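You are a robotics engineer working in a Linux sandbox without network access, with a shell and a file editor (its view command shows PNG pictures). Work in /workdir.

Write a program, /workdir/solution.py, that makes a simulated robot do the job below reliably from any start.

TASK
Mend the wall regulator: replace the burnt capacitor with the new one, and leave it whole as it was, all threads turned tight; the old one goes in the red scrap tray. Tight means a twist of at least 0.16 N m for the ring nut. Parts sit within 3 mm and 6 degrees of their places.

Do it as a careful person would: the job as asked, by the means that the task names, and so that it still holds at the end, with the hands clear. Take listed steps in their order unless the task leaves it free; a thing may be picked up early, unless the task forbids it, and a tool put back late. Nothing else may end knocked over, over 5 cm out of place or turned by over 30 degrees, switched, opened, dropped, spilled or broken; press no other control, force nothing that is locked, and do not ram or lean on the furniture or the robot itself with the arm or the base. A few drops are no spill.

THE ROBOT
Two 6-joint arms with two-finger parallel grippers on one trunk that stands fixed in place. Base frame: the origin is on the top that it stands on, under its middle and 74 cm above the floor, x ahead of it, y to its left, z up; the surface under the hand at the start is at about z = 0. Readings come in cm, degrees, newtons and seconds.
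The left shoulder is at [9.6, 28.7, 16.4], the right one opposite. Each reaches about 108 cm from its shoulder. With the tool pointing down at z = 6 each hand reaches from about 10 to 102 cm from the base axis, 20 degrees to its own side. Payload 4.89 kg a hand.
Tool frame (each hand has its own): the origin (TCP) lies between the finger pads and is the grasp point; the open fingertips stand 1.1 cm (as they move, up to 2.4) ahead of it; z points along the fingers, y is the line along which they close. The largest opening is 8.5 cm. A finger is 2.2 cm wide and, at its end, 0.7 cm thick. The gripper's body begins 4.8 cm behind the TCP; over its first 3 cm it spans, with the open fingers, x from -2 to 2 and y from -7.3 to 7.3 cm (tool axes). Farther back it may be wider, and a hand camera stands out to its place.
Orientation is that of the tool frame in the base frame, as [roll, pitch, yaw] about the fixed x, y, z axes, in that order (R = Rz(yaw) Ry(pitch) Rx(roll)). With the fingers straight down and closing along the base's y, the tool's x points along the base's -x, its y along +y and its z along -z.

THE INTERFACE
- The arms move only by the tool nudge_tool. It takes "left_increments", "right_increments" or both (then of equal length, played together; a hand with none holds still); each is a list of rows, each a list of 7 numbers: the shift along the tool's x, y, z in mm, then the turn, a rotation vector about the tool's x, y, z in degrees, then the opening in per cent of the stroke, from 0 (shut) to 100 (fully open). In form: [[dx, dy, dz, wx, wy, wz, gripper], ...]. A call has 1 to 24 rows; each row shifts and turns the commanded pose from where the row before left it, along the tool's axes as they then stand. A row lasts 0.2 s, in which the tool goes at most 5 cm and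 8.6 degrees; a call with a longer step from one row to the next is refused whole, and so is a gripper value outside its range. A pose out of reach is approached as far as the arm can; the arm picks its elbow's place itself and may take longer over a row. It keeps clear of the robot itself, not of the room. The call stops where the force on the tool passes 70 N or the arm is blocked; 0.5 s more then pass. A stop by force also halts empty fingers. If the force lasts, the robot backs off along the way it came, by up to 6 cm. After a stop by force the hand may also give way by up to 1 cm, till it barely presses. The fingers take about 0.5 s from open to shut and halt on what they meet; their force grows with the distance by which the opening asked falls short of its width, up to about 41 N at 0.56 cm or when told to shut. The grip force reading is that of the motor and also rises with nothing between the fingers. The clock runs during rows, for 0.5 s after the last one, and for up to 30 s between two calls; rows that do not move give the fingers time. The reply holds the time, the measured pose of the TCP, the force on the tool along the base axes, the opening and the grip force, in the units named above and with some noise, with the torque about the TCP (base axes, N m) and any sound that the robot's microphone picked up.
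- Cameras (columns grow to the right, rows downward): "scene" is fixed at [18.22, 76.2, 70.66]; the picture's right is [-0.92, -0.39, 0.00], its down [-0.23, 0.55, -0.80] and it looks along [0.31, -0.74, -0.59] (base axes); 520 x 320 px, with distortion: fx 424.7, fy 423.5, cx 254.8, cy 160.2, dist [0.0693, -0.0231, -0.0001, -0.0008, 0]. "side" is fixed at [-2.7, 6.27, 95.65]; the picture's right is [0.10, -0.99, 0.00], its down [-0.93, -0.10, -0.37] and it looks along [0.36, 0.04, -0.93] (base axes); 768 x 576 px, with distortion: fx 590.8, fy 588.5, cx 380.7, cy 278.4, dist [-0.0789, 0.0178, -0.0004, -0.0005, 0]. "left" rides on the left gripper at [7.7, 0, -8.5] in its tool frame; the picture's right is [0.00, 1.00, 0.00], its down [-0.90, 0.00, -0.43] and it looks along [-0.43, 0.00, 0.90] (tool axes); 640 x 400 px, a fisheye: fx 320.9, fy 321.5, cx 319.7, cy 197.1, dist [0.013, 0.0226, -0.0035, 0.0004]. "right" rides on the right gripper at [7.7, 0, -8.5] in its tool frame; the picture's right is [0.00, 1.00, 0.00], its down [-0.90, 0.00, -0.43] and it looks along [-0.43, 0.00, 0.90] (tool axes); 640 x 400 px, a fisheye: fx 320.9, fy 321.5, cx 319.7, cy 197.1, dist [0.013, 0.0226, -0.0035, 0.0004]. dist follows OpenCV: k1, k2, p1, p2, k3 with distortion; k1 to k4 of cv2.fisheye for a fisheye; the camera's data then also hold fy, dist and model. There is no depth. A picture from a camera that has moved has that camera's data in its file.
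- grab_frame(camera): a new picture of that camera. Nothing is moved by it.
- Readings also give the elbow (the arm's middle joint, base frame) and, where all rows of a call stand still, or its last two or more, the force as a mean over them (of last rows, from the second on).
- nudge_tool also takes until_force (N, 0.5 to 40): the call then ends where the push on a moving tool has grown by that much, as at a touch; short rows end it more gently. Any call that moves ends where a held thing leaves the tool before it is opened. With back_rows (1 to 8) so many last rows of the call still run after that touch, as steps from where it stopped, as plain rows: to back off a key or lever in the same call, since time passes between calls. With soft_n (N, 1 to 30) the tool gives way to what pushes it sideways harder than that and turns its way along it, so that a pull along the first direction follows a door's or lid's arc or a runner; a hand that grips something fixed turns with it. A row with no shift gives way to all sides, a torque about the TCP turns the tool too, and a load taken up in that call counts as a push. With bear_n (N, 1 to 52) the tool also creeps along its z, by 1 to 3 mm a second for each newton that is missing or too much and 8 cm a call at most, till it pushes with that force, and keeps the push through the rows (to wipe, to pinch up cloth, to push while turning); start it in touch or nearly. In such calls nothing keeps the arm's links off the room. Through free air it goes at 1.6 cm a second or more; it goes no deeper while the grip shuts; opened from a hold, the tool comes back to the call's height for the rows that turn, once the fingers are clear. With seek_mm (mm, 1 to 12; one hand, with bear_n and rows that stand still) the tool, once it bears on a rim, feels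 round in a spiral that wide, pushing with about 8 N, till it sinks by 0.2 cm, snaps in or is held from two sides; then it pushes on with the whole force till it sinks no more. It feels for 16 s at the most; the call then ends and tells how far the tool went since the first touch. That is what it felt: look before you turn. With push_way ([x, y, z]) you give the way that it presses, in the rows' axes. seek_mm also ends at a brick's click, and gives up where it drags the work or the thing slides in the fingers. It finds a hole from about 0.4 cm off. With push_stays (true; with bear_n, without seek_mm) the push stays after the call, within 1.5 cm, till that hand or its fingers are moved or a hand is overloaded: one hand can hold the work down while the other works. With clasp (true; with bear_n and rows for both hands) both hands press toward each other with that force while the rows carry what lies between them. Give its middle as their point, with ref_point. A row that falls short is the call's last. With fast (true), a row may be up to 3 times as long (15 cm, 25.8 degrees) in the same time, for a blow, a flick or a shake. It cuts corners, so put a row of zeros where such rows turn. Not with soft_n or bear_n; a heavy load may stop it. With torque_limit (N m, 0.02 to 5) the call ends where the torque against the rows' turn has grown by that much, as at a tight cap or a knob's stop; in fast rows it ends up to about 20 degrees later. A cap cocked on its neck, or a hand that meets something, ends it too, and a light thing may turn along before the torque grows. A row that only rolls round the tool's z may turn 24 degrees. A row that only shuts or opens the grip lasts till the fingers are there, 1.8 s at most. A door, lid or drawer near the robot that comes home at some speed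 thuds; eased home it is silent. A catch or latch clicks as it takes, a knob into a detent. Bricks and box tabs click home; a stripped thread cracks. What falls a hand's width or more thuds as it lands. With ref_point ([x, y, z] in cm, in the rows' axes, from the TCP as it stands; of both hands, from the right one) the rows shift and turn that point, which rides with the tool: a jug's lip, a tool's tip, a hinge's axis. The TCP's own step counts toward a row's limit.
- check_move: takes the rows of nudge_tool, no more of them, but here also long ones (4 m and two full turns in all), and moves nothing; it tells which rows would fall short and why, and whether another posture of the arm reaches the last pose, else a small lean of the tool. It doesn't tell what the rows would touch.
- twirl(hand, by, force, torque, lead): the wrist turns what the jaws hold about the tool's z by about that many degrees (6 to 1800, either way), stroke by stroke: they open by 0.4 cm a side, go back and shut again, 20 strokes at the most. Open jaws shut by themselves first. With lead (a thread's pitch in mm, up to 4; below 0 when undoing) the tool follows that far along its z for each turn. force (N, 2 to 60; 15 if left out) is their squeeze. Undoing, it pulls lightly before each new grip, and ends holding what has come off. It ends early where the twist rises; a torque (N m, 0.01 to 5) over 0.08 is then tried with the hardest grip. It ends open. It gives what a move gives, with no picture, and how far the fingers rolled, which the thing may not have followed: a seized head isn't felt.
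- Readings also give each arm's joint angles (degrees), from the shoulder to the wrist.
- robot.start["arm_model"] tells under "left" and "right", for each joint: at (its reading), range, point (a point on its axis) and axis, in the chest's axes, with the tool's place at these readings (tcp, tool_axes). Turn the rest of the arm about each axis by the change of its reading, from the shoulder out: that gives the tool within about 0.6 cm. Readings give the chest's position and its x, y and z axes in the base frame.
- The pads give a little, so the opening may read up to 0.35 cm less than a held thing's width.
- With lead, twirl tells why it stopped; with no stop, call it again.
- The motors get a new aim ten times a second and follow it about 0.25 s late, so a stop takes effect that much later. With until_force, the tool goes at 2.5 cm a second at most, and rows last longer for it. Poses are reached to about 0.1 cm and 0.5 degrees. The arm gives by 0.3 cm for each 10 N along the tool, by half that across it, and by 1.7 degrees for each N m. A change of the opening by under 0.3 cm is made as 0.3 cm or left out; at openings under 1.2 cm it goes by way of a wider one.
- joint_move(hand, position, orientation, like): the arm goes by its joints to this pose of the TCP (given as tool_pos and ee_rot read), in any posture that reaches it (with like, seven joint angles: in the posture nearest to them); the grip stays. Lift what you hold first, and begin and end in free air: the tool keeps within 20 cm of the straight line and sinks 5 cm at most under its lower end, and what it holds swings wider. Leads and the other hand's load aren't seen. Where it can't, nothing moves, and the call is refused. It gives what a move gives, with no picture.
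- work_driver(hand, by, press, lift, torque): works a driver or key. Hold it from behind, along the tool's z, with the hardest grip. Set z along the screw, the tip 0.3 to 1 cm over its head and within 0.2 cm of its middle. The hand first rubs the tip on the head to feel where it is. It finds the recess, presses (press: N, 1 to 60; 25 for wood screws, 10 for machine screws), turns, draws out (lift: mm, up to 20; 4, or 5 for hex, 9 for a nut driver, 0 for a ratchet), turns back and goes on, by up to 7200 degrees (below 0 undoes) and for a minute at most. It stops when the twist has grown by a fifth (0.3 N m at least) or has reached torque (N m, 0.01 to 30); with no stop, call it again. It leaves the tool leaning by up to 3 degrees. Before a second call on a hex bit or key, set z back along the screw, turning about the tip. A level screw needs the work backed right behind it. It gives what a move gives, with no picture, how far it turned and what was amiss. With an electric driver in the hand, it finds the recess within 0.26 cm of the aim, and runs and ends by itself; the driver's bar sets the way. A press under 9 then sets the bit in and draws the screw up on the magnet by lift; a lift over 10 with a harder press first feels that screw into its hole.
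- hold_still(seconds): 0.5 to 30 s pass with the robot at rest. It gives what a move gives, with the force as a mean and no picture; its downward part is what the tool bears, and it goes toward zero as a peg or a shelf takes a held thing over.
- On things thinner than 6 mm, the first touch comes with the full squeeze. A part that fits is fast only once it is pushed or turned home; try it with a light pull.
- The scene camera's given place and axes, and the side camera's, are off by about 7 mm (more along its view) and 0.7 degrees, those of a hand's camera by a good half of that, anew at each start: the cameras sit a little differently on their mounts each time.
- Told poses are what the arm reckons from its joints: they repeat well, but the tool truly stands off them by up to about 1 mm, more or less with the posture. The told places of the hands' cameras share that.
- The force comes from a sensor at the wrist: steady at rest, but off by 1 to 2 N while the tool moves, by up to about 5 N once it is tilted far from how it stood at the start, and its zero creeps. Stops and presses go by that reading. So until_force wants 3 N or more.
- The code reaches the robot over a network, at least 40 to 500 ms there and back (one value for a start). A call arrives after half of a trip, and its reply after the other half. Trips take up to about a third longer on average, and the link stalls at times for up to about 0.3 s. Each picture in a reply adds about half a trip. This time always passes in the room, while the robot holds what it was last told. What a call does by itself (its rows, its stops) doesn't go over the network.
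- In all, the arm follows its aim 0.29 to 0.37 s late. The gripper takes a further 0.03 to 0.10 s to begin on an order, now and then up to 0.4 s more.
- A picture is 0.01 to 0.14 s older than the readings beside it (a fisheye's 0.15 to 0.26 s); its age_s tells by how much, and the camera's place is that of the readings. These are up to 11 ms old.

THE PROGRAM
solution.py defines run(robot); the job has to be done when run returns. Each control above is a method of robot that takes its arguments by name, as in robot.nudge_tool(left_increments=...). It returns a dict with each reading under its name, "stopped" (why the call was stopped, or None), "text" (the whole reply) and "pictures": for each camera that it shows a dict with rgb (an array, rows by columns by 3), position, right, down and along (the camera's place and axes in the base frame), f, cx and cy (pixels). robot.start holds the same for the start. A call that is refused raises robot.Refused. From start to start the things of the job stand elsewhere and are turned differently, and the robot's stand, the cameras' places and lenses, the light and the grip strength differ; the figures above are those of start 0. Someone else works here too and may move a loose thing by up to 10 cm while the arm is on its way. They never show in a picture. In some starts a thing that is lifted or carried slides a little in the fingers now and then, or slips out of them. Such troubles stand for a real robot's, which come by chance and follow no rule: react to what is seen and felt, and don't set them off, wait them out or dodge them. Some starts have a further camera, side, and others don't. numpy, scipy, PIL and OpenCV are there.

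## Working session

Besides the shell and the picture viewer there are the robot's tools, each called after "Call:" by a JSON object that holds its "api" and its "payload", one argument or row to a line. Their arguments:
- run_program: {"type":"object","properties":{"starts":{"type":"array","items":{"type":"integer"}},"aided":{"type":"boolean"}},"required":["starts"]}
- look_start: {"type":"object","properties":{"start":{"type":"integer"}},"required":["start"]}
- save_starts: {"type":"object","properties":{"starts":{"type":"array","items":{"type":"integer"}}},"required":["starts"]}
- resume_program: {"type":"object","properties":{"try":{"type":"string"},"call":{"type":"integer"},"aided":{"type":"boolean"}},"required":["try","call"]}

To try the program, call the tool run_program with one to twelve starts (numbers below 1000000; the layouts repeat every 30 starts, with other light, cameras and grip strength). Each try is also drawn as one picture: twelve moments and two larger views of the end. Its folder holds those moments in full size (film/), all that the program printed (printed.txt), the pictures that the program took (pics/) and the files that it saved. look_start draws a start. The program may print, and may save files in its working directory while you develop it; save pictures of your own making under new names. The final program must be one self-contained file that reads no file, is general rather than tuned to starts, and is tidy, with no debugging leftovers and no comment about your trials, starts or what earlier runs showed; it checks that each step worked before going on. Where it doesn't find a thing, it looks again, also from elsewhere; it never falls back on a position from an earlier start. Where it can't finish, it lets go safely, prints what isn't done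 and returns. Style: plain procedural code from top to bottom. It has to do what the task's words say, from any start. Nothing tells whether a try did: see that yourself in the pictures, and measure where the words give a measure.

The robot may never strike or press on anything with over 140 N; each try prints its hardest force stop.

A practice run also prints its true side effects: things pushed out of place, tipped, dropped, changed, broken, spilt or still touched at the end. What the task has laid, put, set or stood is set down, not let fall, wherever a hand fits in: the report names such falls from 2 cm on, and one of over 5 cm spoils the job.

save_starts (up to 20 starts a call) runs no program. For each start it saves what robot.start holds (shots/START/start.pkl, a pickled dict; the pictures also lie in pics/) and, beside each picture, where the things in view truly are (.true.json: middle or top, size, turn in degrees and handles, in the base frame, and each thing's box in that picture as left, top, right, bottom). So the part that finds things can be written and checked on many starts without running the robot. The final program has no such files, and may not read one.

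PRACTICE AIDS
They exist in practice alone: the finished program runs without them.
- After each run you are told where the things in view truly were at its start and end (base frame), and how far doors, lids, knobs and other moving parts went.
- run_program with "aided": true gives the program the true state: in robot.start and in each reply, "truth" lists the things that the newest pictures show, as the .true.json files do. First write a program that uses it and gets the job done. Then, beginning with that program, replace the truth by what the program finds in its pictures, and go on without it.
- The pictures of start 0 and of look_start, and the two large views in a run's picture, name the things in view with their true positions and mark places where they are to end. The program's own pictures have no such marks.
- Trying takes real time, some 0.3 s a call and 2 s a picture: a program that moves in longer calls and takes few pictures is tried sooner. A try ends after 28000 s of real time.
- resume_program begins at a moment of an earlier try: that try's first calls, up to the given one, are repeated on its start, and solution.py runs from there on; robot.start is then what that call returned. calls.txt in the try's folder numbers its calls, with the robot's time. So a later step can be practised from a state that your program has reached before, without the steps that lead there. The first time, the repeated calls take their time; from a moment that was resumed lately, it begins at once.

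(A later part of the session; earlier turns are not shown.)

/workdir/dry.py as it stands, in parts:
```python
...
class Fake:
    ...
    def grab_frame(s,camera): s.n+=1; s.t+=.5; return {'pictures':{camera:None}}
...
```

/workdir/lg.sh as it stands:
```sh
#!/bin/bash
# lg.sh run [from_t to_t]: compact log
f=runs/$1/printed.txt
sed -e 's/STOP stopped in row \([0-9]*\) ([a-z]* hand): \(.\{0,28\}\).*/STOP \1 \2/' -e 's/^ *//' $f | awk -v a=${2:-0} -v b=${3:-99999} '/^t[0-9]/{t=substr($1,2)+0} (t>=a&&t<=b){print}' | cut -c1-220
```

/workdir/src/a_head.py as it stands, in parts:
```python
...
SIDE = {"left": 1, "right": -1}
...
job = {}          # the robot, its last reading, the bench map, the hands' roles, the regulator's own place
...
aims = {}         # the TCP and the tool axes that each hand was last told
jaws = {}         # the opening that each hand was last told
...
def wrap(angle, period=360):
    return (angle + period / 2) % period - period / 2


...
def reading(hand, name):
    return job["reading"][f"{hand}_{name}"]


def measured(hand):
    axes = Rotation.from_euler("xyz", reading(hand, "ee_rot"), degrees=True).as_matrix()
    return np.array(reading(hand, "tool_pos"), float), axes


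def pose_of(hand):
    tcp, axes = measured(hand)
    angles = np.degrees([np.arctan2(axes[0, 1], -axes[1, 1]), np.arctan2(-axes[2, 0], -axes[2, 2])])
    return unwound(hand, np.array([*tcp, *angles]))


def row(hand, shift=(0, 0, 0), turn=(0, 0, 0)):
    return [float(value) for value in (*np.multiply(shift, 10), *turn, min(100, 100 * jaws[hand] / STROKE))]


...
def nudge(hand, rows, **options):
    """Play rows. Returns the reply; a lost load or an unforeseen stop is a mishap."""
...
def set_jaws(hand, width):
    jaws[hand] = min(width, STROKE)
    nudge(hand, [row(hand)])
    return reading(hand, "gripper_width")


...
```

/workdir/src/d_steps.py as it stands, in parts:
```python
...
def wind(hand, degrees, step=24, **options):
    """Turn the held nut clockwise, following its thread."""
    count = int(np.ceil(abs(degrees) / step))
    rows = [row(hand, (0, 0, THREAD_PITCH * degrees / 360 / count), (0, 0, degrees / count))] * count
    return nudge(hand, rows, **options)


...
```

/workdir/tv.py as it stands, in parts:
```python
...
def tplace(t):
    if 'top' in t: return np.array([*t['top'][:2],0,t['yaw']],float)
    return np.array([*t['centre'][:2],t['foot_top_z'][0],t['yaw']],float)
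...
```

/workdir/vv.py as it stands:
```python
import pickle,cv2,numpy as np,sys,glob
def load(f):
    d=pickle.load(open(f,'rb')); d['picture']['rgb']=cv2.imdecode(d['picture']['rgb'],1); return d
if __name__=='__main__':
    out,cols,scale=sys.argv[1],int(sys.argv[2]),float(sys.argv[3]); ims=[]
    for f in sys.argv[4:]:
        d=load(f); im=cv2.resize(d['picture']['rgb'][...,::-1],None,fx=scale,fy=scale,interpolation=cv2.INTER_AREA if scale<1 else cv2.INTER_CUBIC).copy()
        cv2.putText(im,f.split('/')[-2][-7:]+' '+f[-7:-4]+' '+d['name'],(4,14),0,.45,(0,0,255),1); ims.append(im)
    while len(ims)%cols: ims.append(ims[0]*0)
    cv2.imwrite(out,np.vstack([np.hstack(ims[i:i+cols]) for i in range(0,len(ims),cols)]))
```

```bash
cd /workdir && cat > src/x_probe.py <<'EOF'

def run(robot):
    job.update(robot=robot, reading=robot.start, steadying="left", worker="right")
    jaws.update(left=0, right=0)
    aims.update({hand: measured(hand) for hand in SIDE})
    hand="right"
    def show(tag):
        r=robot.grab_frame(camera="right"); T={t['name']:t for t in r.get('truth') or []}
        n=T.get('ring nut'); b=T.get('regulator base')
        print(tag,round(pose_of(hand)[3],1),'Tz',reading(hand,'wrist_torque')[2],reading('left','wrist_torque')[2],'nut',n and (n['yaw'],n['foot_top_z']),'base',b and b['yaw'],flush=True)
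    show('start')
    print(wind(hand,72,4,torque_limit=0.1)['stopped']); show('wound')
    good=0
    for _ in range(14):
        nudge(hand,[row(hand,turn=(0,0,2))]+[row(hand)]*2); show('tight')
        good+=reading(hand,'wrist_torque')[2]>0.24
        if good==2: break
    for k in range(3):
        job['reading']=robot.hold_still(seconds=0.5); print('   hold',reading(hand,'wrist_torque'))
    set_jaws(hand,3.6); show('open')
    nudge(hand,[row(hand,turn=(0,0,-20))]*2+[row(hand)]); set_jaws(hand,0); show('regrip')
    for _ in range(16):
        nudge(hand,[row(hand,turn=(0,0,-1))]+[row(hand)]*2); show('loosen')
    set_jaws(hand,3.6); show('open')
    r=robot.twirl(hand=hand,by=60,force=40,torque=0.25,lead=1.5); job['reading']=r; aims[hand]=measured(hand); print(r['text'][-400:]); show('twirled')
    set_jaws(hand,0); show('regrip')
    for _ in range(16):
        nudge(hand,[row(hand,turn=(0,0,-1))]+[row(hand)]*2); show('loosen')
EOF
cat src/a_head.py src/b_vision.py src/c_plan.py src/d_steps.py src/x_probe.py > solution.py
```

```text
(no output)
```

Call:
{"api": "resume_program", "payload": {
  "try": "022_start16",
  "call": 212,
  "aided": true
}}

```text
start 16: the program ran to its end; ended at 574 s after 99 calls; force stops 0; side effects: wr cover is still touched; wr nut is still touched; picture: runs/023_start16/film.png
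truly, at the start (base frame, cm): regulator base middle [28.7, 14.0, 2.8], turned -100.0 degrees; new capacitor middle [30.5, 3.8, 1.1], turned 170.0 degrees; regulator cover middle [28.7, 14.0, 1.9], turned -100.0 degrees; ring nut middle [28.3, 11.8, 3.9], turned -100.0 degrees; speed knob middle [28.3, 11.8, 5.4], turned -100.0 degrees; red scrap tray top [13.5, -3.8, 0.4], turned 96.0 degrees; regulator leaflet middle [53.1, 22.8, 13.3], turned -92.0 degrees; scrap tray middle [13.5, -3.8, 1.3], turned 96.0 degrees
truly, at the end (base frame, cm): regulator base middle [28.9, 14.5, 2.8], turned -105.0 degrees; new capacitor middle [29.5, 16.7, 1.9], turned -105.0 degrees; regulator cover middle [29.0, 14.5, 2.0], turned -105.0 degrees; ring nut middle [28.4, 12.4, 4.0], turned 10.0 degrees; speed knob middle [23.0, 4.2, 0.8], turned -105.0 degrees; scrap tray middle [13.5, -3.8, 1.3], turned 96.0 degrees; regulator leaflet middle [53.1, 22.8, 13.3], turned -92.0 degrees
]) base -106.0
loosen 222.8 Tz -0.3 0.25 nut (-7.0, [3.5, 4.4]) base -105.0
loosen 223.9 Tz -0.26 0.19 nut (-5.0, [3.5, 4.4]) base -105.0
loosen 225.1 Tz -0.17 0.12 nut (-4.0, [3.5, 4.4]) base -105.0
loosen 225.8 Tz -0.17 0.15 nut (-4.0, [3.5, 4.4]) base -105.0
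loosen 227.0 Tz -0.26 0.24 nut (-2.0, [3.5, 4.4]) base -105.0
loosen 228.3 Tz -0.22 0.19 nut (-1.0, [3.5, 4.4]) base -106.0
loosen 229.1 Tz -0.07 0.05 nut (0.0, [3.5, 4.4]) base -106.0
loosen 230.0 Tz -0.15 0.12 nut (1.0, [3.5, 4.4]) base -106.0
loosen 231.1 Tz -0.19 0.17 nut (2.0, [3.5, 4.4]) base -106.0
loosen 232.2 Tz -0.14 0.07 nut (3.0, [3.5, 4.4]) base -106.0
loosen 233.2 Tz -0.03 -0.01 nut (4.0, [3.5, 4.4]) base -106.0
loosen 234.2 Tz -0.05 0.02 nut (5.0, [3.5, 4.4]) base -106.0
loosen 235.2 Tz 0.01 -0.05 nut (6.0, [3.5, 4.4]) base -106.0
loosen 236.2 Tz -0.04 0.04 nut (7.0, [3.5, 4.4]) base -106.0
loosen 237.2 Tz -0.02 -0.03 nut (9.0, [3.5, 4.4]) base -105.0
open 237.2 Tz 0.01 -0.02 nut (9.0, [3.5, 4.4]) base -105.0
e: [0.64, -0.36, 0.1]
right_wrist_torque: [0.03, 0.1, -0.01]
right_gripper_width: 3.84
right_grip_force: 0.0
right_joint angles: [54.6, 23.6, 0.0, 106.1, 129.9, 90.2, 14.1]
right_elbow: [15.28, -27.71, 55.3]
chest position: [0.01, -0.01, 16.4]
chest axes: [[1.0, 0.0, 0.0], [0.0, 1.0, 0.0], [0.0, 0.0, 1.0]]
fingers rolled: 12.0
strokes: 2
stopped: the twist at the wrist rose to the torque asked for
twirled 220.4 Tz -0.01 -0.03 nut (-5.0, [3.5, 4.4]) base -105.0
regrip 220.4 Tz -0.14 0.12 nut (-5.0, [3.5, 4.4]) base -105.0
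loosen 221.0 Tz -0.21 0.1 nut (-5.0, [3.5, 4.4]) base -105.0
loosen 222.2 Tz -0.26 0.24 nut (-4.0, [3.5, 4.4]) base -105.0
loosen 223.1 Tz -0.24 0.19 nut (-3.0, [3.5, 4.4]) base -105.0
loosen 224.2 Tz -0.15 0.12 nut (-2.0, [3.5, 4.4]) base -105.0
loosen 225.2 Tz -0.12 0.07 nut (-1.0, [3.5, 4.4]) base -105.0
loosen 226.4 Tz -0.24 0.25 nut (0.0, [3.5, 4.4]) base -105.0
loosen 227.2 Tz -0.21 0.17 nut (1.0, [3.5, 4.4]) base -105.0
loosen 228.3 Tz -0.18 0.19 nut (2.0, [3.5, 4.4]) base -105.0
loosen 229.4 Tz -0.04 0.0 nut (3.0, [3.5, 4.4]) base -105.0
loosen 230.3 Tz -0.05 -0.01 nut (4.0, [3.5, 4.4]) base -105.0
loosen 231.3 Tz 0.03 -0.1 nut (5.0, [3.5, 4.4]) base -105.0
loosen 232.5 Tz -0.09 0.08 nut (6.0, [3.5, 4.4]) base -105.0
loosen 233.6 Tz -0.06 0.02 nut (7.0, [3.5, 4.4]) base -105.0
loosen 234.6 Tz 0.0 0.01 nut (8.0, [3.5, 4.4]) base -105.0
loosen 235.7 Tz -0.04 0.04 nut (9.0, [3.5, 4.4]) base -105.0
loosen 236.7 Tz -0.02 0.0 nut (10.0, [3.5, 4.4]) base -105.0
```

```bash
cd /workdir && head -32 runs/023_start16/printed.txt | cut -c1-150
```

```text
start 243.3 Tz 0.02 -0.02 nut (47.0, [3.5, 4.4]) base -106.0
stopped in row 13 (right hand): the torque grew by the amount asked; the commanded pose is now the measured one
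wound 198.8 Tz -0.16 0.08 nut (3.0, [3.5, 4.4]) base -106.0
tight 197.8 Tz -0.02 0.0 nut (2.0, [3.5, 4.4]) base -106.0
tight 195.9 Tz 0.1 -0.1 nut (0.0, [3.5, 4.4]) base -106.0
tight 194.0 Tz 0.14 -0.13 nut (-1.0, [3.5, 4.4]) base -106.0
tight 191.8 Tz 0.15 -0.14 nut (-3.0, [3.5, 4.4]) base -106.0
tight 190.0 Tz 0.22 -0.2 nut (-4.0, [3.5, 4.4]) base -106.0
tight 188.2 Tz 0.2 -0.18 nut (-5.0, [3.5, 4.4]) base -106.0
tight 186.0 Tz 0.22 -0.16 nut (-6.0, [3.5, 4.4]) base -106.0
tight 184.3 Tz 0.44 -0.37 nut (-7.0, [3.5, 4.4]) base -106.0
tight 182.1 Tz 0.42 -0.39 nut (-8.0, [3.5, 4.4]) base -106.0
   hold [0.33, 0.01, 0.25]
   hold [0.33, 0.03, 0.22]
   hold [-0.19, 0.07, 0.06]
open 181.3 Tz -0.03 0.0 nut (-8.0, [3.5, 4.4]) base -106.0
regrip 221.3 Tz 0.04 -0.12 nut (-8.0, [3.5, 4.4]) base -106.0
loosen 221.7 Tz -0.26 0.18 nut (-8.0, [3.5, 4.4]) base -106.0
loosen 222.8 Tz -0.3 0.25 nut (-7.0, [3.5, 4.4]) base -105.0
loosen 223.9 Tz -0.26 0.19 nut (-5.0, [3.5, 4.4]) base -105.0
loosen 225.1 Tz -0.17 0.12 nut (-4.0, [3.5, 4.4]) base -105.0
loosen 225.8 Tz -0.17 0.15 nut (-4.0, [3.5, 4.4]) base -105.0
loosen 227.0 Tz -0.26 0.24 nut (-2.0, [3.5, 4.4]) base -105.0
loosen 228.3 Tz -0.22 0.19 nut (-1.0, [3.5, 4.4]) base -106.0
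loosen 229.1 Tz -0.07 0.05 nut (0.0, [3.5, 4.4]) base -106.0
loosen 230.0 Tz -0.15 0.12 nut (1.0, [3.5, 4.4]) base -106.0
loosen 231.1 Tz -0.19 0.17 nut (2.0, [3.5, 4.4]) base -106.0
loosen 232.2 Tz -0.14 0.07 nut (3.0, [3.5, 4.4]) base -106.0
loosen 233.2 Tz -0.03 -0.01 nut (4.0, [3.5, 4.4]) base -106.0
loosen 234.2 Tz -0.05 0.02 nut (5.0, [3.5, 4.4]) base -106.0
loosen 235.2 Tz 0.01 -0.05 nut (6.0, [3.5, 4.4]) base -106.0
loosen 236.2 Tz -0.04 0.04 nut (7.0, [3.5, 4.4]) base -106.0
```

```bash
cd /workdir && python3 - <<'EOF'
from tv import *
for n in (9,20,21,22,23,24,25):
    d=load(f'runs/022_start1/view{n:03d}.pkl'); t=d['truth'].get('ring nut'); print(n,d['name'],t and tplace(t), tplace(d['truth']['regulator base']))
EOF
./lg.sh 022_start1 490 650 | grep -v "glide\|feel_down\|set_jaws" | awk '{printf "%s %s z%s %s | ", $1,substr($3,1,5),$7,$8; for(i=1;i<=NF;i++) if($i=="Tz") printf "F %s %s Tz %s w %s %s %s",$(i-3),$(i-2),$(i+1),$(i+3),$(i+4),($(i+5)=="STOP"?"STOP":""); print ""}' | pr -2 -t -w 160
```

```text
9 regulator [  16.4   -4.1    3.5 -105. ] [  17.   -2.    0. -105.]
20 nut [ 12.5 -12.5   0.  -81. ] [  17.    -1.9    0.  -105. ]
21 regulator [16.4 -4.   3.5 10. ] [  17.    -1.9    0.  -105. ]
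22 regulator [16.4 -4.   3.5  9. ] [  17.    -1.9    0.  -105. ]
23 regulator [ 16.4  -4.    3.5 -16. ] [  17.    -1.9    0.  -105. ]
24 regulator [ 16.4  -4.1   3.5 -16. ] [  17.   -2.    0. -105.]
25 regulator [ 16.3  -4.1   3.5 -31. ] [  16.9   -1.9    0.  -106. ]
t496 wind< z6.19, 202.2, | F [-0.3, 0.4, Tz -0.11 w 2.61 42.7 STOP		t574 tight z6.3, 316.5, | F [-1.8, 0.2, Tz 0.01 w 2.61 42.7
t498 tight z6.16, 200.8, | F [-1.6, 1.3, Tz 0.08 w 2.61 43.2			t576 tight z6.29, 314.8, | F [-0.9, 0.2, Tz 0.08 w 2.61 42.3
t500 tight z6.15, 199.0, | F [-1.1, 1.4, Tz 0.1 w 2.61 42.1			t578 tight z6.29, 312.6, | F [-1.9, -0.3, Tz 0.04 w 2.61 43.3
t502 tight z6.14, 196.9, | F [-1.5, 1.0, Tz 0.18 w 2.61 42.9			t579 tight z6.29, 310.6, | F [-1.0, 0.3, Tz 0.16 w 2.61 43.0
t503 tight z6.14, 195.0, | F [-1.1, 0.1, Tz 0.28 w 2.61 43.3			t581 tight z6.29, 308.6, | F [-0.5, 0.1, Tz 0.16 w 2.55 42.6
t505 tight z6.14, 193.0, | F [-1.7, 0.6, Tz 0.25 w 2.61 42.9			t582 tight z6.29, 306.6, | F [-1.6, 0.4, Tz 0.0 w 2.55 43.1
t506 tight z6.13, 190.8, | F [-0.6, 0.5, Tz 0.3 w 2.61 42.8			t584 tight z6.28, 304.5, | F [-1.6, 0.3, Tz 0.04 w 2.55 43.2
t508 tight z6.13, 189.0, | F [-0.6, 0.3, Tz 0.25 w 2.61 43.2			tighten ring ztakes a |
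t509 tight z6.12, 186.6, | F [-0.6, -0.1, Tz 0.23 w 2.61 42.7			seen regul z0. -105. |
t511 tight z6.12, 184.7, | F [-0.7, -0.1, Tz 0.18 w 2.61 42.6			seen regul z0. -105.] |
t513 tight z6.15, 182.8, | F [-0.9, 1.2, Tz 0.12 w 2.55 43.0			t625 wind< z6.34, 338.0, | F [0.4, 1.0, Tz -0.11 w 2.55 42.8 STOP
t514 tight z6.12, 180.8, | F [-0.7, 1.0, Tz 0.1 w 2.55 42.3			t626 tight z6.34, 336.6, | F [-0.2, 0.5, Tz 0.09 w 2.55 43.2
t516 tight z6.12, 178.5, | F [-1.0, 1.0, Tz -0.02 w 2.55 42.4			t628 tight z6.34, 334.6, | F [-0.7, 0.4, Tz 0.13 w 2.52 43.2
t518 tight z6.12, 176.9, | F [-1.5, 0.9, Tz 0.08 w 2.52 42.5			t629 tight z6.34, 332.4, | F [-0.9, -0.5, Tz 0.12 w 2.52 42.6
t519 tight z6.15, 174.9, | F [-0.9, 0.3, Tz 0.21 w 2.52 43.0			t631 tight z6.33, 330.5, | F [-1.1, 0.3, Tz 0.03 w 2.52 42.9
tighten ring ztakes a |								t633 tight z6.33, 328.6, | F [-0.6, 1.0, Tz 0.16 w 2.52 43.1
seen regul z0. -105. |								t634 tight z6.33, 326.6, | F [-1.6, -0.1, Tz 0.09 w 2.52 42.0
seen regul z0. -105. |								t636 tight z6.33, 324.8, | F [-1.8, 0.9, Tz 0.09 w 2.52 42.5
t561 wind< z6.32, 332.4, | F [-1.5, 0.1, Tz -0.1 w 2.61 42.8 STOP		t637 tight z6.32, 322.9, | F [-1.0, 0.5, Tz 0.18 w 2.52 42.7
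t563 tight z6.31, 330.6, | F [0.0, 1.7, Tz 0.02 w 2.61 42.7			t639 tight z6.32, 320.9, | F [-1.2, 0.2, Tz 0.09 w 2.52 42.9
t565 tight z6.31, 328.5, | F [-1.2, -0.3, Tz -0.03 w 2.61 43.0			t641 tight z6.32, 318.9, | F [-3.0, -0.1, Tz 0.21 w 2.52 42.4
t566 tight z6.31, 326.5, | F [-0.6, 1.6, Tz 0.03 w 2.61 42.9			t642 tight z6.31, 316.7, | F [-3.1, -0.2, Tz 0.15 w 2.52 42.9
t568 tight z6.31, 324.8, | F [-1.8, -0.5, Tz -0.03 w 2.61 42.8			t644 tight z6.31, 314.9, | F [-2.0, -0.2, Tz 0.15 w 2.52 43.0
t569 tight z6.31, 322.5, | F [-0.6, 0.7, Tz 0.1 w 2.61 43.1			t645 tight z6.31, 312.8, | F [-1.6, 0.4, Tz 0.28 w 2.52 43.0
t571 tight z6.3, 320.6, | F [-0.7, 1.3, Tz 0.11 w 2.61 43.0			t647 tight z6.3, 310.9, | F [-3.3, 0.0, Tz 0.31 w 2.52 43.1
t573 tight z6.3, 318.5, | F [-0.7, 1.0, Tz 0.09 w 2.61 42.6
```

```bash
cd /workdir && grep -h -o "heard[^']*" runs/02*/printed.txt | sort | uniq -c; ./lg.sh 022_start1 490 566 | cut -c1-200; ls runs/022_start1/film runs/022_start1/pics | head -30
```

```text
      7 heard: pop
      5 heard: snap
t496 r wind<tighten_nut<run n42 [16.43, -4.01, 6.19, 202.2, -0.1] F [-0.3, 0.4, 0.1] Tz -0.11 w 2.61 42.7 STOP 12 the torque grew by the amoun
t498 r tighten_nut<run<run n3 [16.42, -4.02, 6.16, 200.8, -0.2] F [-1.6, 1.3, 0.5] Tz 0.08 w 2.61 43.2  
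t500 r tighten_nut<run<run n3 [16.41, -4.02, 6.15, 199.0, -0.2] F [-1.1, 1.4, -0.1] Tz 0.1 w 2.61 42.1  
t502 r tighten_nut<run<run n3 [16.4, -4.02, 6.14, 196.9, -0.2] F [-1.5, 1.0, 0.2] Tz 0.18 w 2.61 42.9  
t503 r tighten_nut<run<run n3 [16.42, -4.02, 6.14, 195.0, -0.2] F [-1.1, 0.1, -0.3] Tz 0.28 w 2.61 43.3  
t505 r tighten_nut<run<run n3 [16.43, -4.02, 6.14, 193.0, -0.3] F [-1.7, 0.6, 0.4] Tz 0.25 w 2.61 42.9  
t506 r tighten_nut<run<run n3 [16.41, -4.01, 6.13, 190.8, -0.2] F [-0.6, 0.5, 0.1] Tz 0.3 w 2.61 42.8  
t508 r tighten_nut<run<run n3 [16.41, -4.01, 6.13, 189.0, -0.2] F [-0.6, 0.3, -0.1] Tz 0.25 w 2.61 43.2  
t509 r tighten_nut<run<run n3 [16.41, -4.01, 6.12, 186.6, -0.2] F [-0.6, -0.1, 0.7] Tz 0.23 w 2.61 42.7  
t511 r tighten_nut<run<run n3 [16.42, -4.01, 6.12, 184.7, -0.2] F [-0.7, -0.1, -0.1] Tz 0.18 w 2.61 42.6  
t513 r tighten_nut<run<run n3 [16.43, -4.01, 6.15, 182.8, -0.1] F [-0.9, 1.2, -0.1] Tz 0.12 w 2.55 43.0  
t514 r tighten_nut<run<run n3 [16.43, -4.01, 6.12, 180.8, -0.1] F [-0.7, 1.0, 0.0] Tz 0.1 w 2.55 42.3  
t516 r tighten_nut<run<run n3 [16.43, -4.02, 6.12, 178.5, -0.1] F [-1.0, 1.0, 0.1] Tz -0.02 w 2.55 42.4  
t518 r tighten_nut<run<run n3 [16.43, -4.01, 6.12, 176.9, -0.1] F [-1.5, 0.9, 0.3] Tz 0.08 w 2.52 42.5  
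t519 r tighten_nut<run<run n3 [16.43, -4.02, 6.15, 174.9, -0.0] F [-0.9, 0.3, -0.4] Tz 0.21 w 2.52 43.0  
t520 r set_jaws<let_go<tighten_nut n1 [16.43, -4.02, 6.13, 174.3, -0.0] F [-0.9, 0.8, -0.1] Tz -0.01 w 3.51 0.0  
t522 r glide<let_go<tighten_nut n3 [16.39, -4.05, 10.52, 174.3, -0.0] F [-0.9, 0.8, -0.6] Tz -0.02 w 3.51 0.1  
tighten the ring nut: the nut takes a twist of only 0.17 N m
t523 l set_jaws<let_go<recover n1 [17.95, 1.67, 2.7, 74.74, 38.2] F [0.2, 1.0, 0.9] Tz -0.02 w 7.47 0.2  
t525 l glide<let_go<recover n4 [17.86, 1.8, 10.48, 74.84, 38.2] F [0.0, 1.4, 0.2] Tz -0.01 w 7.47 0.0  
t529 l glide<rest<make_way_for n15 [46.06, 28.53, 45.92, 179.6, 0.2] F [0.0, 0.3, 0.6] Tz -0.01 w 7.47 0.2  
t533 r glide<view_from<look n13 [17.64, 0.55, 10.5, 255.2, -0.0] F [-1.1, 0.1, -0.2] Tz 0.02 w 8.52 0.0  
seen 21 regulator [  17.    -1.9    0.  -105. ] 0
t537 r glide<rest<make_way_for n12 [46.16, -28.46, 45.95, 180.1, -0.1] F [-0.9, 0.7, -0.3] Tz -0.01 w 8.52 0.1  
t541 l glide<travel<close_on n14 [17.93, 1.61, 10.51, 74.84, 38.2] F [-0.4, 1.7, 0.7] Tz 0.05 w 7.47 0.1  
t545 l feel_down<close_on<steady n8 [17.92, 1.58, 2.73, 74.8, 38.0] F [0.1, 1.3, 0.7] Tz 0.0 w 7.47 0.1  
t547 l set_jaws<close_on<steady n1 [17.92, 1.58, 2.77, 74.9, 38.1] F [0.2, 1.1, 1.1] Tz -0.01 w 5.88 42.7  
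t552 r glide<view_from<look n14 [17.57, 0.48, 10.48, 255.1, -0.1] F [-0.9, 0.7, 0.0] Tz 0.02 w 8.52 0.0  
seen 22 regulator [  17.    -1.9    0.  -105. ] 0
t556 r glide<travel<close_on n12 [16.42, -4.05, 10.49, 339.1, -0.0] F [-0.8, 1.1, -0.2] Tz 0.0 w 3.75 0.0  
t558 r feel_down<close_on<tighten_nut n5 [16.43, -4.07, 6.29, 339.0, -0.0] F [-0.9, 0.7, 0.2] Tz -0.02 w 3.75 0.0  
t560 r set_jaws<close_on<tighten_nut n1 [16.43, -4.05, 6.32, 339.0, -0.0] F [-0.6, 2.4, 0.4] Tz -0.02 w 2.61 42.9  
t561 r wind<tighten_nut<run n42 [16.44, -4.06, 6.32, 332.4, -0.0] F [-1.5, 0.1, 0.9] Tz -0.1 w 2.61 42.8 STOP 3 the torque grew by the amoun
t563 r tighten_nut<run<run n3 [16.42, -4.06, 6.31, 330.6, -0.0] F [0.0, 1.7, -0.6] Tz 0.02 w 2.61 42.7  
t565 r tighten_nut<run<run n3 [16.42, -4.07, 6.31, 328.5, 0.0] F [-1.2, -0.3, 0.0] Tz -0.03 w 2.61 43.0  
t566 r tighten_nut<run<run n3 [16.42, -4.06, 6.31, 326.5, 0.1] F [-0.6, 1.6, -0.3] Tz 0.03 w 2.61 42.9  
runs/022_start1/film:
00_0s.png
01_22s.png
02_66s.png
03_96s.png
04_124s.png
05_181s.png
06_228s.png
07_319s.png
08_394s.png
09_493s.png
10_676s.png
11_723s.png

runs/022_start1/pics:
000_left.json
000_left.png
000_right.json
000_right.png
000_scene.json
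000_scene.png
000_side.json
000_side.png
006_left.json
006_left.png
011_right.json
011_right.png
017_right.json
017_right.png
032_right.json
```

```bash
cd /workdir && awk '$2>480 && $2<499' runs/022_start1/calls.txt; cat > src/x_probe.py <<'EOF'

def run(robot):
    job.update(robot=robot, reading=robot.start, steadying="left", worker="right")
    jaws.update(left=0, right=0)
    aims.update({hand: measured(hand) for hand in SIDE})
    hand="right"
    def state():
        r=robot.grab_frame(camera="right"); T={t['name']:t for t in r.get('truth') or []}
        n=T.get('ring nut'); b=T.get('regulator base')
        return f"h{pose_of(hand)[3]:.0f} T{reading(hand,'wrist_torque')[2]:.2f} n{n['yaw']-b['yaw']:.0f} w{reading(hand,'gripper_width')}"
    def show(tag): print(tag,state(),flush=True)
    def steps(n,deg):
        out=[]
        for _ in range(n):
            nudge(hand,[row(hand,turn=(0,0,deg))]+[row(hand)]*2); out.append(state())
        print('   ',' | '.join(out),flush=True)
    def regrip(deg):
        set_jaws(hand,3.6); show('open')
        nudge(hand,[row(hand,turn=(0,0,deg/3))]*3+[row(hand)]); set_jaws(hand,0); show('regrip')
    show('start')
    wind(hand,72,4,torque_limit=0.1); show('wound')
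    steps(14,2)
    regrip(-40); steps(14,2)
    regrip(-37); steps(14,2)
    regrip(-20); steps(10,-2)
    for k in range(3):
        set_jaws(hand,3.6); nudge(hand,[row(hand,turn=(0,0,-10))]+[row(hand)])
        r=robot.twirl(hand=hand,by=90,force=40,torque=0.3,lead=1.5); job['reading']=r; aims[hand]=measured(hand); print(r['text'].split('\n')[-3:]); show('twirled')
        set_jaws(hand,0); show('regrip'); steps(10,-2)
EOF
cat src/a_head.py src/b_vision.py src/c_plan.py src/d_steps.py src/x_probe.py > solution.py
```

```text
211 480.7 s nudge_tool
212 483.2 s nudge_tool
213 487.1 s nudge_tool
214 492.9 s nudge_tool
215 496.5 s nudge_tool
216 498.2 s nudge_tool
```

Call:
{"api": "resume_program", "payload": {
  "try": "022_start1",
  "call": 214,
  "aided": true
}}

```text
start 1: the program ran to its end; ended at 748 s after 200 calls; force stops 0; side effects: wr cover is still touched; wr nut is still touched; picture: runs/024_start1/film.png
truly, at the start (base frame, cm): regulator base middle [13.2, -0.1, 2.8], turned -7.0 degrees; new capacitor middle [32.5, -3.2, 1.1], turned 91.0 degrees; regulator cover middle [13.2, -0.1, 1.9], turned -7.0 degrees; ring nut middle [15.4, -0.4, 3.9], turned -7.0 degrees; speed knob middle [15.4, -0.4, 5.4], turned -7.0 degrees; red scrap tray top [35.3, 13.1, 0.4], turned 103.0 degrees; regulator leaflet middle [56.4, 18.3, 13.3], turned -78.0 degrees; scrap tray middle [35.3, 13.1, 1.3], turned 103.0 degrees
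truly, at the end (base frame, cm): regulator base middle [17.0, -1.9, 2.8], turned -105.0 degrees; new capacitor middle [17.5, 0.2, 1.9], turned -105.0 degrees; regulator cover middle [16.9, -1.9, 2.0], turned -105.0 degrees; ring nut middle [16.4, -4.0, 4.0], turned 27.0 degrees; speed knob middle [19.9, -13.7, 0.8], turned -60.0 degrees; burnt capacitor middle [35.4, 13.2, 1.5], turned 103.0 degrees; red scrap tray top [35.3, 13.1, 0.4], turned 103.0 degrees; scrap tray middle [35.3, 13.1, 1.3], turned 103.0 degrees; regulator leaflet middle [56.4, 18.3, 13.3], turned -78.0 degrees
T0.23 n114 w2.61 | h184 T0.15 n115 w2.61 | h182 T0.10 n115 w2.55 | h180 T0.05 n115 w2.55 | h178 T0.06 n115 w2.55 | h176 T0.06 n114 w2.52 | h174 T0.12 n114 w2.52
open h174 T-0.01 n115 w3.6
regrip h214 T0.09 n115 w2.61
    h213 T0.17 n114 w2.55 | h210 T0.06 n114 w2.55 | h208 T0.08 n114 w2.55 | h206 T0.14 n114 w2.52 | h205 T0.19 n114 w2.52 | h203 T0.22 n115 w2.52 | h201 T0.29 n114 w2.52 | h199 T0.36 n113 w2.52 | h197 T0.34 n112 w2.55 | h195 T0.45 n110 w2.55 | h193 T0.45 n110 w2.55 | h191 T0.33 n109 w2.55 | h189 T0.42 n109 w2.55 | h187 T0.30 n109 w2.61
open h186 T0.00 n109 w3.57
regrip h223 T0.06 n109 w2.55
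    h222 T0.41 n109 w2.55 | h220 T0.41 n109 w2.55 | h218 T0.39 n108 w2.61 | h216 T0.24 n108 w2.61 | h214 T0.29 n108 w2.61 | h211 T0.22 n108 w2.61 | h210 T0.19 n108 w2.61 | h208 T0.19 n108 w2.61 | h206 T0.17 n108 w2.55 | h203 T0.15 n107 w2.55 | h201 T0.02 n107 w2.55 | h199 T0.11 n107 w2.52 | h197 T0.11 n108 w2.52 | h196 T0.31 n108 w2.52
open h195 T-0.01 n107 w3.6
regrip h215 T-0.09 n107 w2.61
    h217 T-0.16 n107 w2.61 | h219 T-0.16 n108 w2.55 | h221 T-0.14 n107 w2.55 | h223 T-0.08 n107 w2.55 | h225 T-0.15 n108 w2.52 | h227 T-0.15 n108 w2.52 | h228 T-0.31 n108 w2.52 | h231 T-0.40 n109 w2.52 | h232 T-0.44 n109 w2.52 | h234 T-0.33 n111 w2.52
['fingers rolled: 0.0', 'strokes: 2', 'stopped: the twist at the wrist rose to the torque asked for']
twirled h229 T-0.01 n110 w3.93
regrip h229 T0.03 n111 w2.52
    h231 T-0.27 n111 w2.52 | h233 T-0.36 n112 w2.52 | h235 T-0.32 n113 w2.52 | h237 T-0.25 n115 w2.52 | h239 T-0.26 n117 w2.52 | h241 T-0.18 n119 w2.52 | h243 T-0.12 n121 w2.52 | h245 T-0.09 n123 w2.52 | h248 T-0.02 n126 w2.52 | h250 T-0.01 n128 w2.52
['fingers rolled: 8.0', 'strokes: 2', 'stopped: the twist at the wrist rose to the torque asked for']
twirled h235 T0.00 n113 w3.93
regrip h235 T0.05 n113 w2.52
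    h236 T-0.36 n114 w2.52 | h239 T-0.31 n116 w2.52 | h241 T-0.24 n118 w2.52 | h243 T-0.15 n120 w2.52 | h245 T-0.11 n122 w2.52 | h247 T-0.05 n124 w2.52 | h249 T-0.04 n127 w2.52 | h251 T-0.03 n129 w2.52 | h253 T-0.01 n131 w2.52 | h255 T-0.01 n133 w2.52
['fingers rolled: 18.0', 'strokes: 2', 'stopped: the twist at the wrist rose to the torque asked for']
twirled h234 T-0.01 n113 w3.93
regrip h234 T0.11 n113 w2.52
    h235 T-0.27 n113 w2.52 | h237 T-0.31 n116 w2.52 | h239 T-0.26 n118 w2.52 | h242 T-0.19 n120 w2.52 | h244 T-0.12 n122 w2.52 | h246 T-0.03 n124 w2.52 | h248 T-0.02 n126 w2.52 | h250 T-0.01 n128 w2.52 | h252 T-0.03 n130 w2.52 | h254 T-0.03 n132 w2.52
```

```bash
cd /workdir && cat runs/024_start1/printed.txt
```

```text
start h243 T0.02 n163 w2.61
wound h202 T-0.14 n122 w2.61
    h201 T0.16 n121 w2.61 | h198 T0.21 n119 w2.61 | h197 T0.17 n117 w2.61 | h195 T0.16 n116 w2.61 | h193 T0.18 n115 w2.61 | h191 T0.18 n115 w2.61 | h189 T0.17 n114 w2.61 | h187 T0.23 n114 w2.61 | h184 T0.15 n115 w2.61 | h182 T0.10 n115 w2.55 | h180 T0.05 n115 w2.55 | h178 T0.06 n115 w2.55 | h176 T0.06 n114 w2.52 | h174 T0.12 n114 w2.52
open h174 T-0.01 n115 w3.6
regrip h214 T0.09 n115 w2.61
    h213 T0.17 n114 w2.55 | h210 T0.06 n114 w2.55 | h208 T0.08 n114 w2.55 | h206 T0.14 n114 w2.52 | h205 T0.19 n114 w2.52 | h203 T0.22 n115 w2.52 | h201 T0.29 n114 w2.52 | h199 T0.36 n113 w2.52 | h197 T0.34 n112 w2.55 | h195 T0.45 n110 w2.55 | h193 T0.45 n110 w2.55 | h191 T0.33 n109 w2.55 | h189 T0.42 n109 w2.55 | h187 T0.30 n109 w2.61
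open h186 T0.00 n109 w3.57
regrip h223 T0.06 n109 w2.55
    h222 T0.41 n109 w2.55 | h220 T0.41 n109 w2.55 | h218 T0.39 n108 w2.61 | h216 T0.24 n108 w2.61 | h214 T0.29 n108 w2.61 | h211 T0.22 n108 w2.61 | h210 T0.19 n108 w2.61 | h208 T0.19 n108 w2.61 | h206 T0.17 n108 w2.55 | h203 T0.15 n107 w2.55 | h201 T0.02 n107 w2.55 | h199 T0.11 n107 w2.52 | h197 T0.11 n108 w2.52 | h196 T0.31 n108 w2.52
open h195 T-0.01 n107 w3.6
regrip h215 T-0.09 n107 w2.61
    h217 T-0.16 n107 w2.61 | h219 T-0.16 n108 w2.55 | h221 T-0.14 n107 w2.55 | h223 T-0.08 n107 w2.55 | h225 T-0.15 n108 w2.52 | h227 T-0.15 n108 w2.52 | h228 T-0.31 n108 w2.52 | h231 T-0.40 n109 w2.52 | h232 T-0.44 n109 w2.52 | h234 T-0.33 n111 w2.52
['fingers rolled: 0.0', 'strokes: 2', 'stopped: the twist at the wrist rose to the torque asked for']
twirled h229 T-0.01 n110 w3.93
regrip h229 T0.03 n111 w2.52
    h231 T-0.27 n111 w2.52 | h233 T-0.36 n112 w2.52 | h235 T-0.32 n113 w2.52 | h237 T-0.25 n115 w2.52 | h239 T-0.26 n117 w2.52 | h241 T-0.18 n119 w2.52 | h243 T-0.12 n121 w2.52 | h245 T-0.09 n123 w2.52 | h248 T-0.02 n126 w2.52 | h250 T-0.01 n128 w2.52
['fingers rolled: 8.0', 'strokes: 2', 'stopped: the twist at the wrist rose to the torque asked for']
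twirled h235 T0.00 n113 w3.93
regrip h235 T0.05 n113 w2.52
    h236 T-0.36 n114 w2.52 | h239 T-0.31 n116 w2.52 | h241 T-0.24 n118 w2.52 | h243 T-0.15 n120 w2.52 | h245 T-0.11 n122 w2.52 | h247 T-0.05 n124 w2.52 | h249 T-0.04 n127 w2.52 | h251 T-0.03 n129 w2.52 | h253 T-0.01 n131 w2.52 | h255 T-0.01 n133 w2.52
['fingers rolled: 18.0', 'strokes: 2', 'stopped: the twist at the wrist rose to the torque asked for']
twirled h234 T-0.01 n113 w3.93
regrip h234 T0.11 n113 w2.52
    h235 T-0.27 n113 w2.52 | h237 T-0.31 n116 w2.52 | h239 T-0.26 n118 w2.52 | h242 T-0.19 n120 w2.52 | h244 T-0.12 n122 w2.52 | h246 T-0.03 n124 w2.52 | h248 T-0.02 n126 w2.52 | h250 T-0.01 n128 w2.52 | h252 T-0.03 n130 w2.52 | h254 T-0.03 n132 w2.52
```

```bash
cd /workdir && python3 - <<'EOF'
from tv import *
for run in ('020_start0','022_start1','022_start12','022_start16','022_start27'):
  print(run)
  for f in sorted(glob.glob(f'runs/{run}/view*.pkl')):
    d=load(f); T=d['truth']
    if d['name'] in('calib','survey') or 'regulator cover' not in T or 'cover' not in d['fitted']: continue
    t=T.get('ring nut'); b=T['regulator base']; c=T['regulator cover']
    print('  ',f[-7:-4],d['steadying'],'base',b['centre'][2],b['foot_top_z'],'cover',c['centre'][2],c['foot_top_z'],c['tilt'] if 'tilt' in c else '','nut',t and 'nut' in d['fitted'] and (t['centre'][2],t['foot_top_z'],wrap(t['yaw']-b['yaw'])))
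print(T['ring nut'])
EOF
```

```text
020_start0
   008 left base 2.8 [0.0, 5.6] cover 1.9 [0.4, 3.5] 0 nut (3.9, [3.5, 4.4], 0.0)
   009 None base 2.8 [0.0, 5.6] cover 2.0 [0.4, 3.5] 0 nut False
   019 None base 2.8 [0.0, 5.6] cover 2.0 [0.4, 3.5] 0 nut False
   020 left base 2.8 [0.0, 5.6] cover 2.0 [0.4, 3.5] 0 nut False
   021 left base 2.8 [0.0, 5.6] cover 2.0 [0.4, 3.5] 0 nut False
   022 None base 2.8 [0.0, 5.6] cover 1.9 [0.4, 3.5] 0 nut (3.9, [3.5, 4.4], 112.0)
   023 None base 2.8 [0.0, 5.6] cover 1.9 [0.4, 3.5] 0 nut (3.9, [3.5, 4.4], 112.0)
   024 None base 2.8 [0.0, 5.6] cover 1.9 [0.4, 3.5] 0 nut (3.9, [3.5, 4.4], 112.0)
022_start1
   003 None base 2.8 [0.0, 5.6] cover 1.9 [0.4, 3.5] 0 nut (3.9, [3.5, 4.4], 0.0)
   009 left base 2.8 [0.0, 5.6] cover 1.9 [0.4, 3.5] 0 nut (3.9, [3.5, 4.4], 0.0)
   010 None base 2.8 [0.0, 5.6] cover 2.0 [0.4, 3.5] 0 nut False
   018 None base 2.8 [0.0, 5.6] cover 2.0 [0.4, 3.5] 0 nut False
   019 left base 2.8 [0.0, 5.6] cover 2.0 [0.4, 3.5] 0 nut False
   020 left base 2.8 [0.0, 5.6] cover 2.0 [0.4, 3.5] 0 nut False
   021 None base 2.8 [0.0, 5.6] cover 1.9 [0.4, 3.5] 0 nut (3.9, [3.5, 4.4], 115.0)
   022 left base 2.8 [0.0, 5.6] cover 1.9 [0.4, 3.5] 0 nut (3.9, [3.5, 4.4], 114.0)
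   023 None base 2.8 [0.0, 5.6] cover 1.9 [0.4, 3.5] 0 nut (3.9, [3.5, 4.4], 89.0)
   024 left base 2.8 [0.0, 5.6] cover 1.9 [0.4, 3.5] 0 nut (3.9, [3.5, 4.4], 89.0)
   025 None base 2.8 [0.0, 5.6] cover 1.9 [0.4, 3.5] 0 nut (3.9, [3.5, 4.4], 75.0)
   026 None base 2.8 [0.0, 5.6] cover 1.9 [0.4, 3.5] 0 nut (3.9, [3.5, 4.4], 75.0)
   027 None base 2.8 [0.0, 5.6] cover 1.9 [0.4, 3.5] 0 nut (3.9, [3.5, 4.4], 74.0)
   028 None base 2.8 [0.0, 5.6] cover 1.9 [0.4, 3.5] 0 nut (3.9, [3.5, 4.4], 74.0)
022_start12
   003 None base 2.8 [0.0, 5.6] cover 1.9 [0.4, 3.5] 0 nut (3.9, [3.5, 4.4], 0.0)
   009 left base 2.8 [0.0, 5.6] cover 1.9 [0.4, 3.5] 0 nut (3.9, [3.5, 4.4], 0.0)
   010 None base 2.8 [0.0, 5.6] cover 2.0 [0.4, 3.5] 0 nut False
   018 None base 2.8 [0.0, 5.6] cover 2.0 [0.4, 3.5] 0 nut False
   019 left base 2.8 [0.0, 5.6] cover 2.0 [0.4, 3.5] 0 nut False
   020 left base 2.8 [0.0, 5.6] cover 2.0 [0.4, 3.5] 0 nut False
   021 None base 2.8 [0.0, 5.6] cover 1.9 [0.4, 3.5] 0 nut (3.9, [3.5, 4.4], 122.0)
   022 None base 2.8 [0.0, 5.6] cover 1.9 [0.4, 3.5] 0 nut (3.9, [3.5, 4.4], 122.0)
   023 None base 2.8 [0.0, 5.6] cover 1.9 [0.4, 3.5] 0 nut (3.9, [3.5, 4.4], 122.0)
   024 None base 2.8 [0.0, 5.6] cover 1.9 [0.4, 3.5] 0 nut (3.9, [3.5, 4.4], 122.0)
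022_start16
   003 None base 2.8 [0.0, 5.6] cover 1.9 [0.4, 3.5] 0 nut (3.9, [3.5, 4.4], 0.0)
   009 left base 2.8 [0.0, 5.6] cover 1.9 [0.4, 3.5] 0 nut (3.9, [3.5, 4.4], 0.0)
   010 None base 2.8 [0.0, 5.6] cover 2.0 [0.4, 3.5] 0 nut False
   018 None base 2.8 [0.0, 5.6] cover 2.0 [0.4, 3.5] 0 nut False
   019 left base 2.8 [0.0, 5.6] cover 2.0 [0.4, 3.6] 0 nut False
   020 left base 2.8 [0.0, 5.6] cover 2.0 [0.4, 3.6] 0 nut False
   021 None base 2.8 [0.0, 5.6] cover 1.9 [0.4, 3.5] 0 nut (3.9, [3.5, 4.4], 100.0)
   022 None base 2.8 [0.0, 5.6] cover 1.9 [0.4, 3.5] 0 nut (3.9, [3.5, 4.4], 100.0)
   023 None base 2.8 [0.0, 5.6] cover 1.9 [0.4, 3.5] 0 nut (3.9, [3.5, 4.4], 100.0)
   024 None base 2.8 [0.0, 5.6] cover 1.9 [0.4, 3.5] 0 nut (3.9, [3.5, 4.4], 100.0)
022_start27
   003 None base 2.8 [0.0, 5.6] cover 1.9 [0.4, 3.5] 0 nut (3.9, [3.5, 4.4], 0.0)
   009 left base 2.8 [0.0, 5.6] cover 1.9 [0.4, 3.5] 0 nut (3.9, [3.5, 4.4], 0.0)
   010 None base 2.8 [0.0, 5.6] cover 2.0 [0.4, 3.5] 0 nut False
   018 None base 2.8 [0.0, 5.6] cover 2.0 [0.4, 3.5] 0 nut False
   019 left base 2.8 [0.0, 5.6] cover 2.0 [0.4, 3.5] 0 nut False
   020 left base 2.8 [0.0, 5.6] cover 2.0 [0.4, 3.5] 0 nut False
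   021 None base 2.8 [0.0, 5.6] cover 2.0 [0.4, 3.5] 0 nut False
   022 left base 2.8 [0.0, 5.6] cover 2.0 [0.4, 3.5] 0 nut False
   023 left base 2.8 [0.0, 5.6] cover 2.0 [0.4, 3.5] 0 nut False
   024 left base 2.8 [0.0, 5.6] cover 2.0 [0.4, 3.5] 0 nut False
   025 None base 2.8 [0.0, 5.6] cover 2.0 [0.4, 3.5] 0 nut (3.9, [3.5, 4.4], 31.0)
   026 None base 2.8 [0.0, 5.6] cover 2.0 [0.4, 3.5] 0 nut (3.9, [3.5, 4.4], 31.0)
   027 None base 2.8 [0.0, 5.6] cover 2.0 [0.4, 3.5] 0 nut None
   028 None base 2.8 [0.0, 5.6] cover 2.0 [0.4, 3.5] 0 nut NoneTraceback (most recent call last):
  File "<stdin>", line 9, in <module>
KeyError: 'ring nut'
```

```bash
cd /workdir && cat > src/x_probe.py <<'EOF'

def run(robot):
    job.update(robot=robot, reading=robot.start, steadying="left", worker="right")
    jaws.update(left=0, right=0)
    aims.update({hand: measured(hand) for hand in SIDE})
    hand="right"
    def state():
        r=robot.grab_frame(camera="right"); T={t['name']:t for t in r.get('truth') or []}
        n=T.get('ring nut'); b=T.get('regulator base'); c=T['regulator cover']
        return f"T{reading(hand,'wrist_torque')[2]:.2f} n{n['yaw']-b['yaw']:.0f} w{reading(hand,'gripper_width')} c{c['centre'][2]}"
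    def show(tag): print(tag,state(),'Fl',reading('left','force'),flush=True)
    def steps(n,deg):
        out=[]
        for _ in range(n):
            nudge(hand,[row(hand,turn=(0,0,deg))]+[row(hand)]*2); out.append(state())
        print('   ',' | '.join(out),flush=True)
    def twirl():
        r=robot.twirl(hand=hand,by=90,force=40,torque=0.3,lead=1.5); job['reading']=r; aims[hand]=measured(hand); jaws[hand]=3.9; print(r['text'].split('\n')[-3:]); show('twirled')
    show('start')
    twirl()
    for k in range(3):
        set_jaws('left',7.4); show('holder open')
        nudge('left',[row('left',(0,0,-1))]*2); nudge('left',[row('left',(0,0,1))]*2+[row('left')]*2)
        set_jaws('left',0); show('holder shut')
        twirl()
    print('raise the worker and come back')
    nudge(hand,[row(hand,(0,0,-2))]*2); robot.hold_still(seconds=5); nudge(hand,[row(hand,(0,0,1))]*3+[row(hand,(0,0,0.85))]+[row(hand)]); show('back 0.15 higher')
    twirl()
    print('both away')
    nudge(hand,[row(hand,(0,0,-2))]*2); set_jaws('left',7.4); robot.hold_still(seconds=10); show('free'); set_jaws('left',0)
    nudge(hand,[row(hand,(0,0,1))]*4+[row(hand)]); show('back')
    twirl()
    set_jaws(hand,0); steps(10,-2)
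EOF
cat src/a_head.py src/b_vision.py src/c_plan.py src/d_steps.py src/x_probe.py > solution.py
```

```text
(no output)
```

Call:
{"api": "resume_program", "payload": {
  "try": "022_start1",
  "call": 214,
  "aided": true
}}

```text
start 1: the program ran to its end; ended at 654 s after 63 calls; force stops 0; side effects: wr cover is still touched; wr nut is still touched; picture: runs/025_start1/film.png
truly, at the start (base frame, cm): regulator base middle [13.2, -0.1, 2.8], turned -7.0 degrees; new capacitor middle [32.5, -3.2, 1.1], turned 91.0 degrees; regulator cover middle [13.2, -0.1, 1.9], turned -7.0 degrees; ring nut middle [15.4, -0.4, 3.9], turned -7.0 degrees; speed knob middle [15.4, -0.4, 5.4], turned -7.0 degrees; red scrap tray top [35.3, 13.1, 0.4], turned 103.0 degrees; regulator leaflet middle [56.4, 18.3, 13.3], turned -78.0 degrees; scrap tray middle [35.3, 13.1, 1.3], turned 103.0 degrees
truly, at the end (base frame, cm): regulator base middle [16.9, -2.0, 2.8], turned -105.0 degrees; regulator cover middle [16.9, -2.0, 1.9], turned -104.0 degrees; ring nut middle [16.4, -4.1, 3.9], turned -53.0 degrees; speed knob middle [19.9, -13.7, 0.8], turned -60.0 degrees; burnt capacitor middle [35.4, 13.2, 1.5], turned 103.0 degrees; red scrap tray top [35.3, 13.1, 0.4], turned 103.0 degrees; scrap tray middle [35.3, 13.1, 1.3], turned 103.0 degrees; regulator leaflet middle [56.4, 18.3, 13.3], turned -78.0 degrees
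start T0.02 n163 w2.61 c2.0 Fl [0.6, 0.7, 0.5]
['fingers rolled: 39.0', 'strokes: 2', 'stopped: the twist at the wrist rose to the torque asked for']
twirled T-0.01 n110 w3.84 c2.0 Fl [0.1, 1.2, -0.1]
holder open T0.00 n110 w3.84 c1.9 Fl [-0.1, 0.8, 0.0]
holder shut T-0.01 n110 w3.84 c1.9 Fl [0.4, 2.1, 1.0]
['fingers rolled: 26.0', 'strokes: 2', 'stopped: the twist at the wrist rose to the torque asked for']
twirled T0.01 n74 w3.84 c1.9 Fl [0.4, 2.0, 0.9]
holder open T0.00 n74 w3.84 c1.9 Fl [0.1, 1.7, 0.3]
holder shut T0.01 n75 w3.84 c1.9 Fl [-0.3, 1.0, 1.4]
['fingers rolled: 25.0', 'strokes: 2', 'stopped: the twist at the wrist rose to the torque asked for']
twirled T-0.01 n46 w3.87 c1.9 Fl [-0.2, 1.4, 0.1]
holder open T-0.01 n46 w3.87 c1.9 Fl [-0.7, 1.7, 0.4]
holder shut T-0.01 n46 w3.87 c1.9 Fl [0.0, 1.5, 0.4]
['fingers rolled: 20.0', 'strokes: 2', 'stopped: the twist at the wrist rose to the torque asked for']
twirled T0.01 n44 w3.84 c1.9 Fl [0.3, 1.0, 0.4]
raise the worker and come back
back 0.15 higher T0.03 n44 w3.84 c1.9 Fl [-0.3, 0.7, -0.1]
['fingers rolled: 0.0', 'strokes: 2', 'stopped: the twist at the wrist rose to the torque asked for']
twirled T0.00 n44 w3.84 c1.9 Fl [0.0, 1.1, 0.2]
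both away
free T0.00 n44 w3.84 c1.9 Fl [-0.1, 1.5, 0.0]
back T-0.01 n44 w3.84 c1.9 Fl [-0.3, 1.2, 3.7]
['fingers rolled: 0.0', 'strokes: 2', 'stopped: the twist at the wrist rose to the torque asked for']
twirled T0.00 n44 w3.84 c1.9 Fl [-0.2, 1.8, 4.6]
    T-0.13 n44 w2.55 c1.9 | T-0.10 n44 w2.55 c1.9 | T0.01 n44 w2.52 c1.9 | T-0.03 n44 w2.52 c1.9 | T-0.34 n45 w2.52 c1.9 | T-0.24 n45 w2.52 c1.9 | T-0.21 n47 w2.52 c1.9 | T-0.35 n48 w2.52 c1.9 | T-0.18 n50 w2.55 c1.9 | T-0.25 n52 w2.55 c1.9
```

```bash
cd /workdir && head -12 runs/025_start1/printed.txt
```

```text
start T0.02 n163 w2.61 c2.0 Fl [0.6, 0.7, 0.5]
['fingers rolled: 39.0', 'strokes: 2', 'stopped: the twist at the wrist rose to the torque asked for']
twirled T-0.01 n110 w3.84 c2.0 Fl [0.1, 1.2, -0.1]
holder open T0.00 n110 w3.84 c1.9 Fl [-0.1, 0.8, 0.0]
holder shut T-0.01 n110 w3.84 c1.9 Fl [0.4, 2.1, 1.0]
['fingers rolled: 26.0', 'strokes: 2', 'stopped: the twist at the wrist rose to the torque asked for']
twirled T0.01 n74 w3.84 c1.9 Fl [0.4, 2.0, 0.9]
holder open T0.00 n74 w3.84 c1.9 Fl [0.1, 1.7, 0.3]
holder shut T0.01 n75 w3.84 c1.9 Fl [-0.3, 1.0, 1.4]
['fingers rolled: 25.0', 'strokes: 2', 'stopped: the twist at the wrist rose to the torque asked for']
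twirled T-0.01 n46 w3.87 c1.9 Fl [-0.2, 1.4, 0.1]
holder open T-0.01 n46 w3.87 c1.9 Fl [-0.7, 1.7, 0.4]
```

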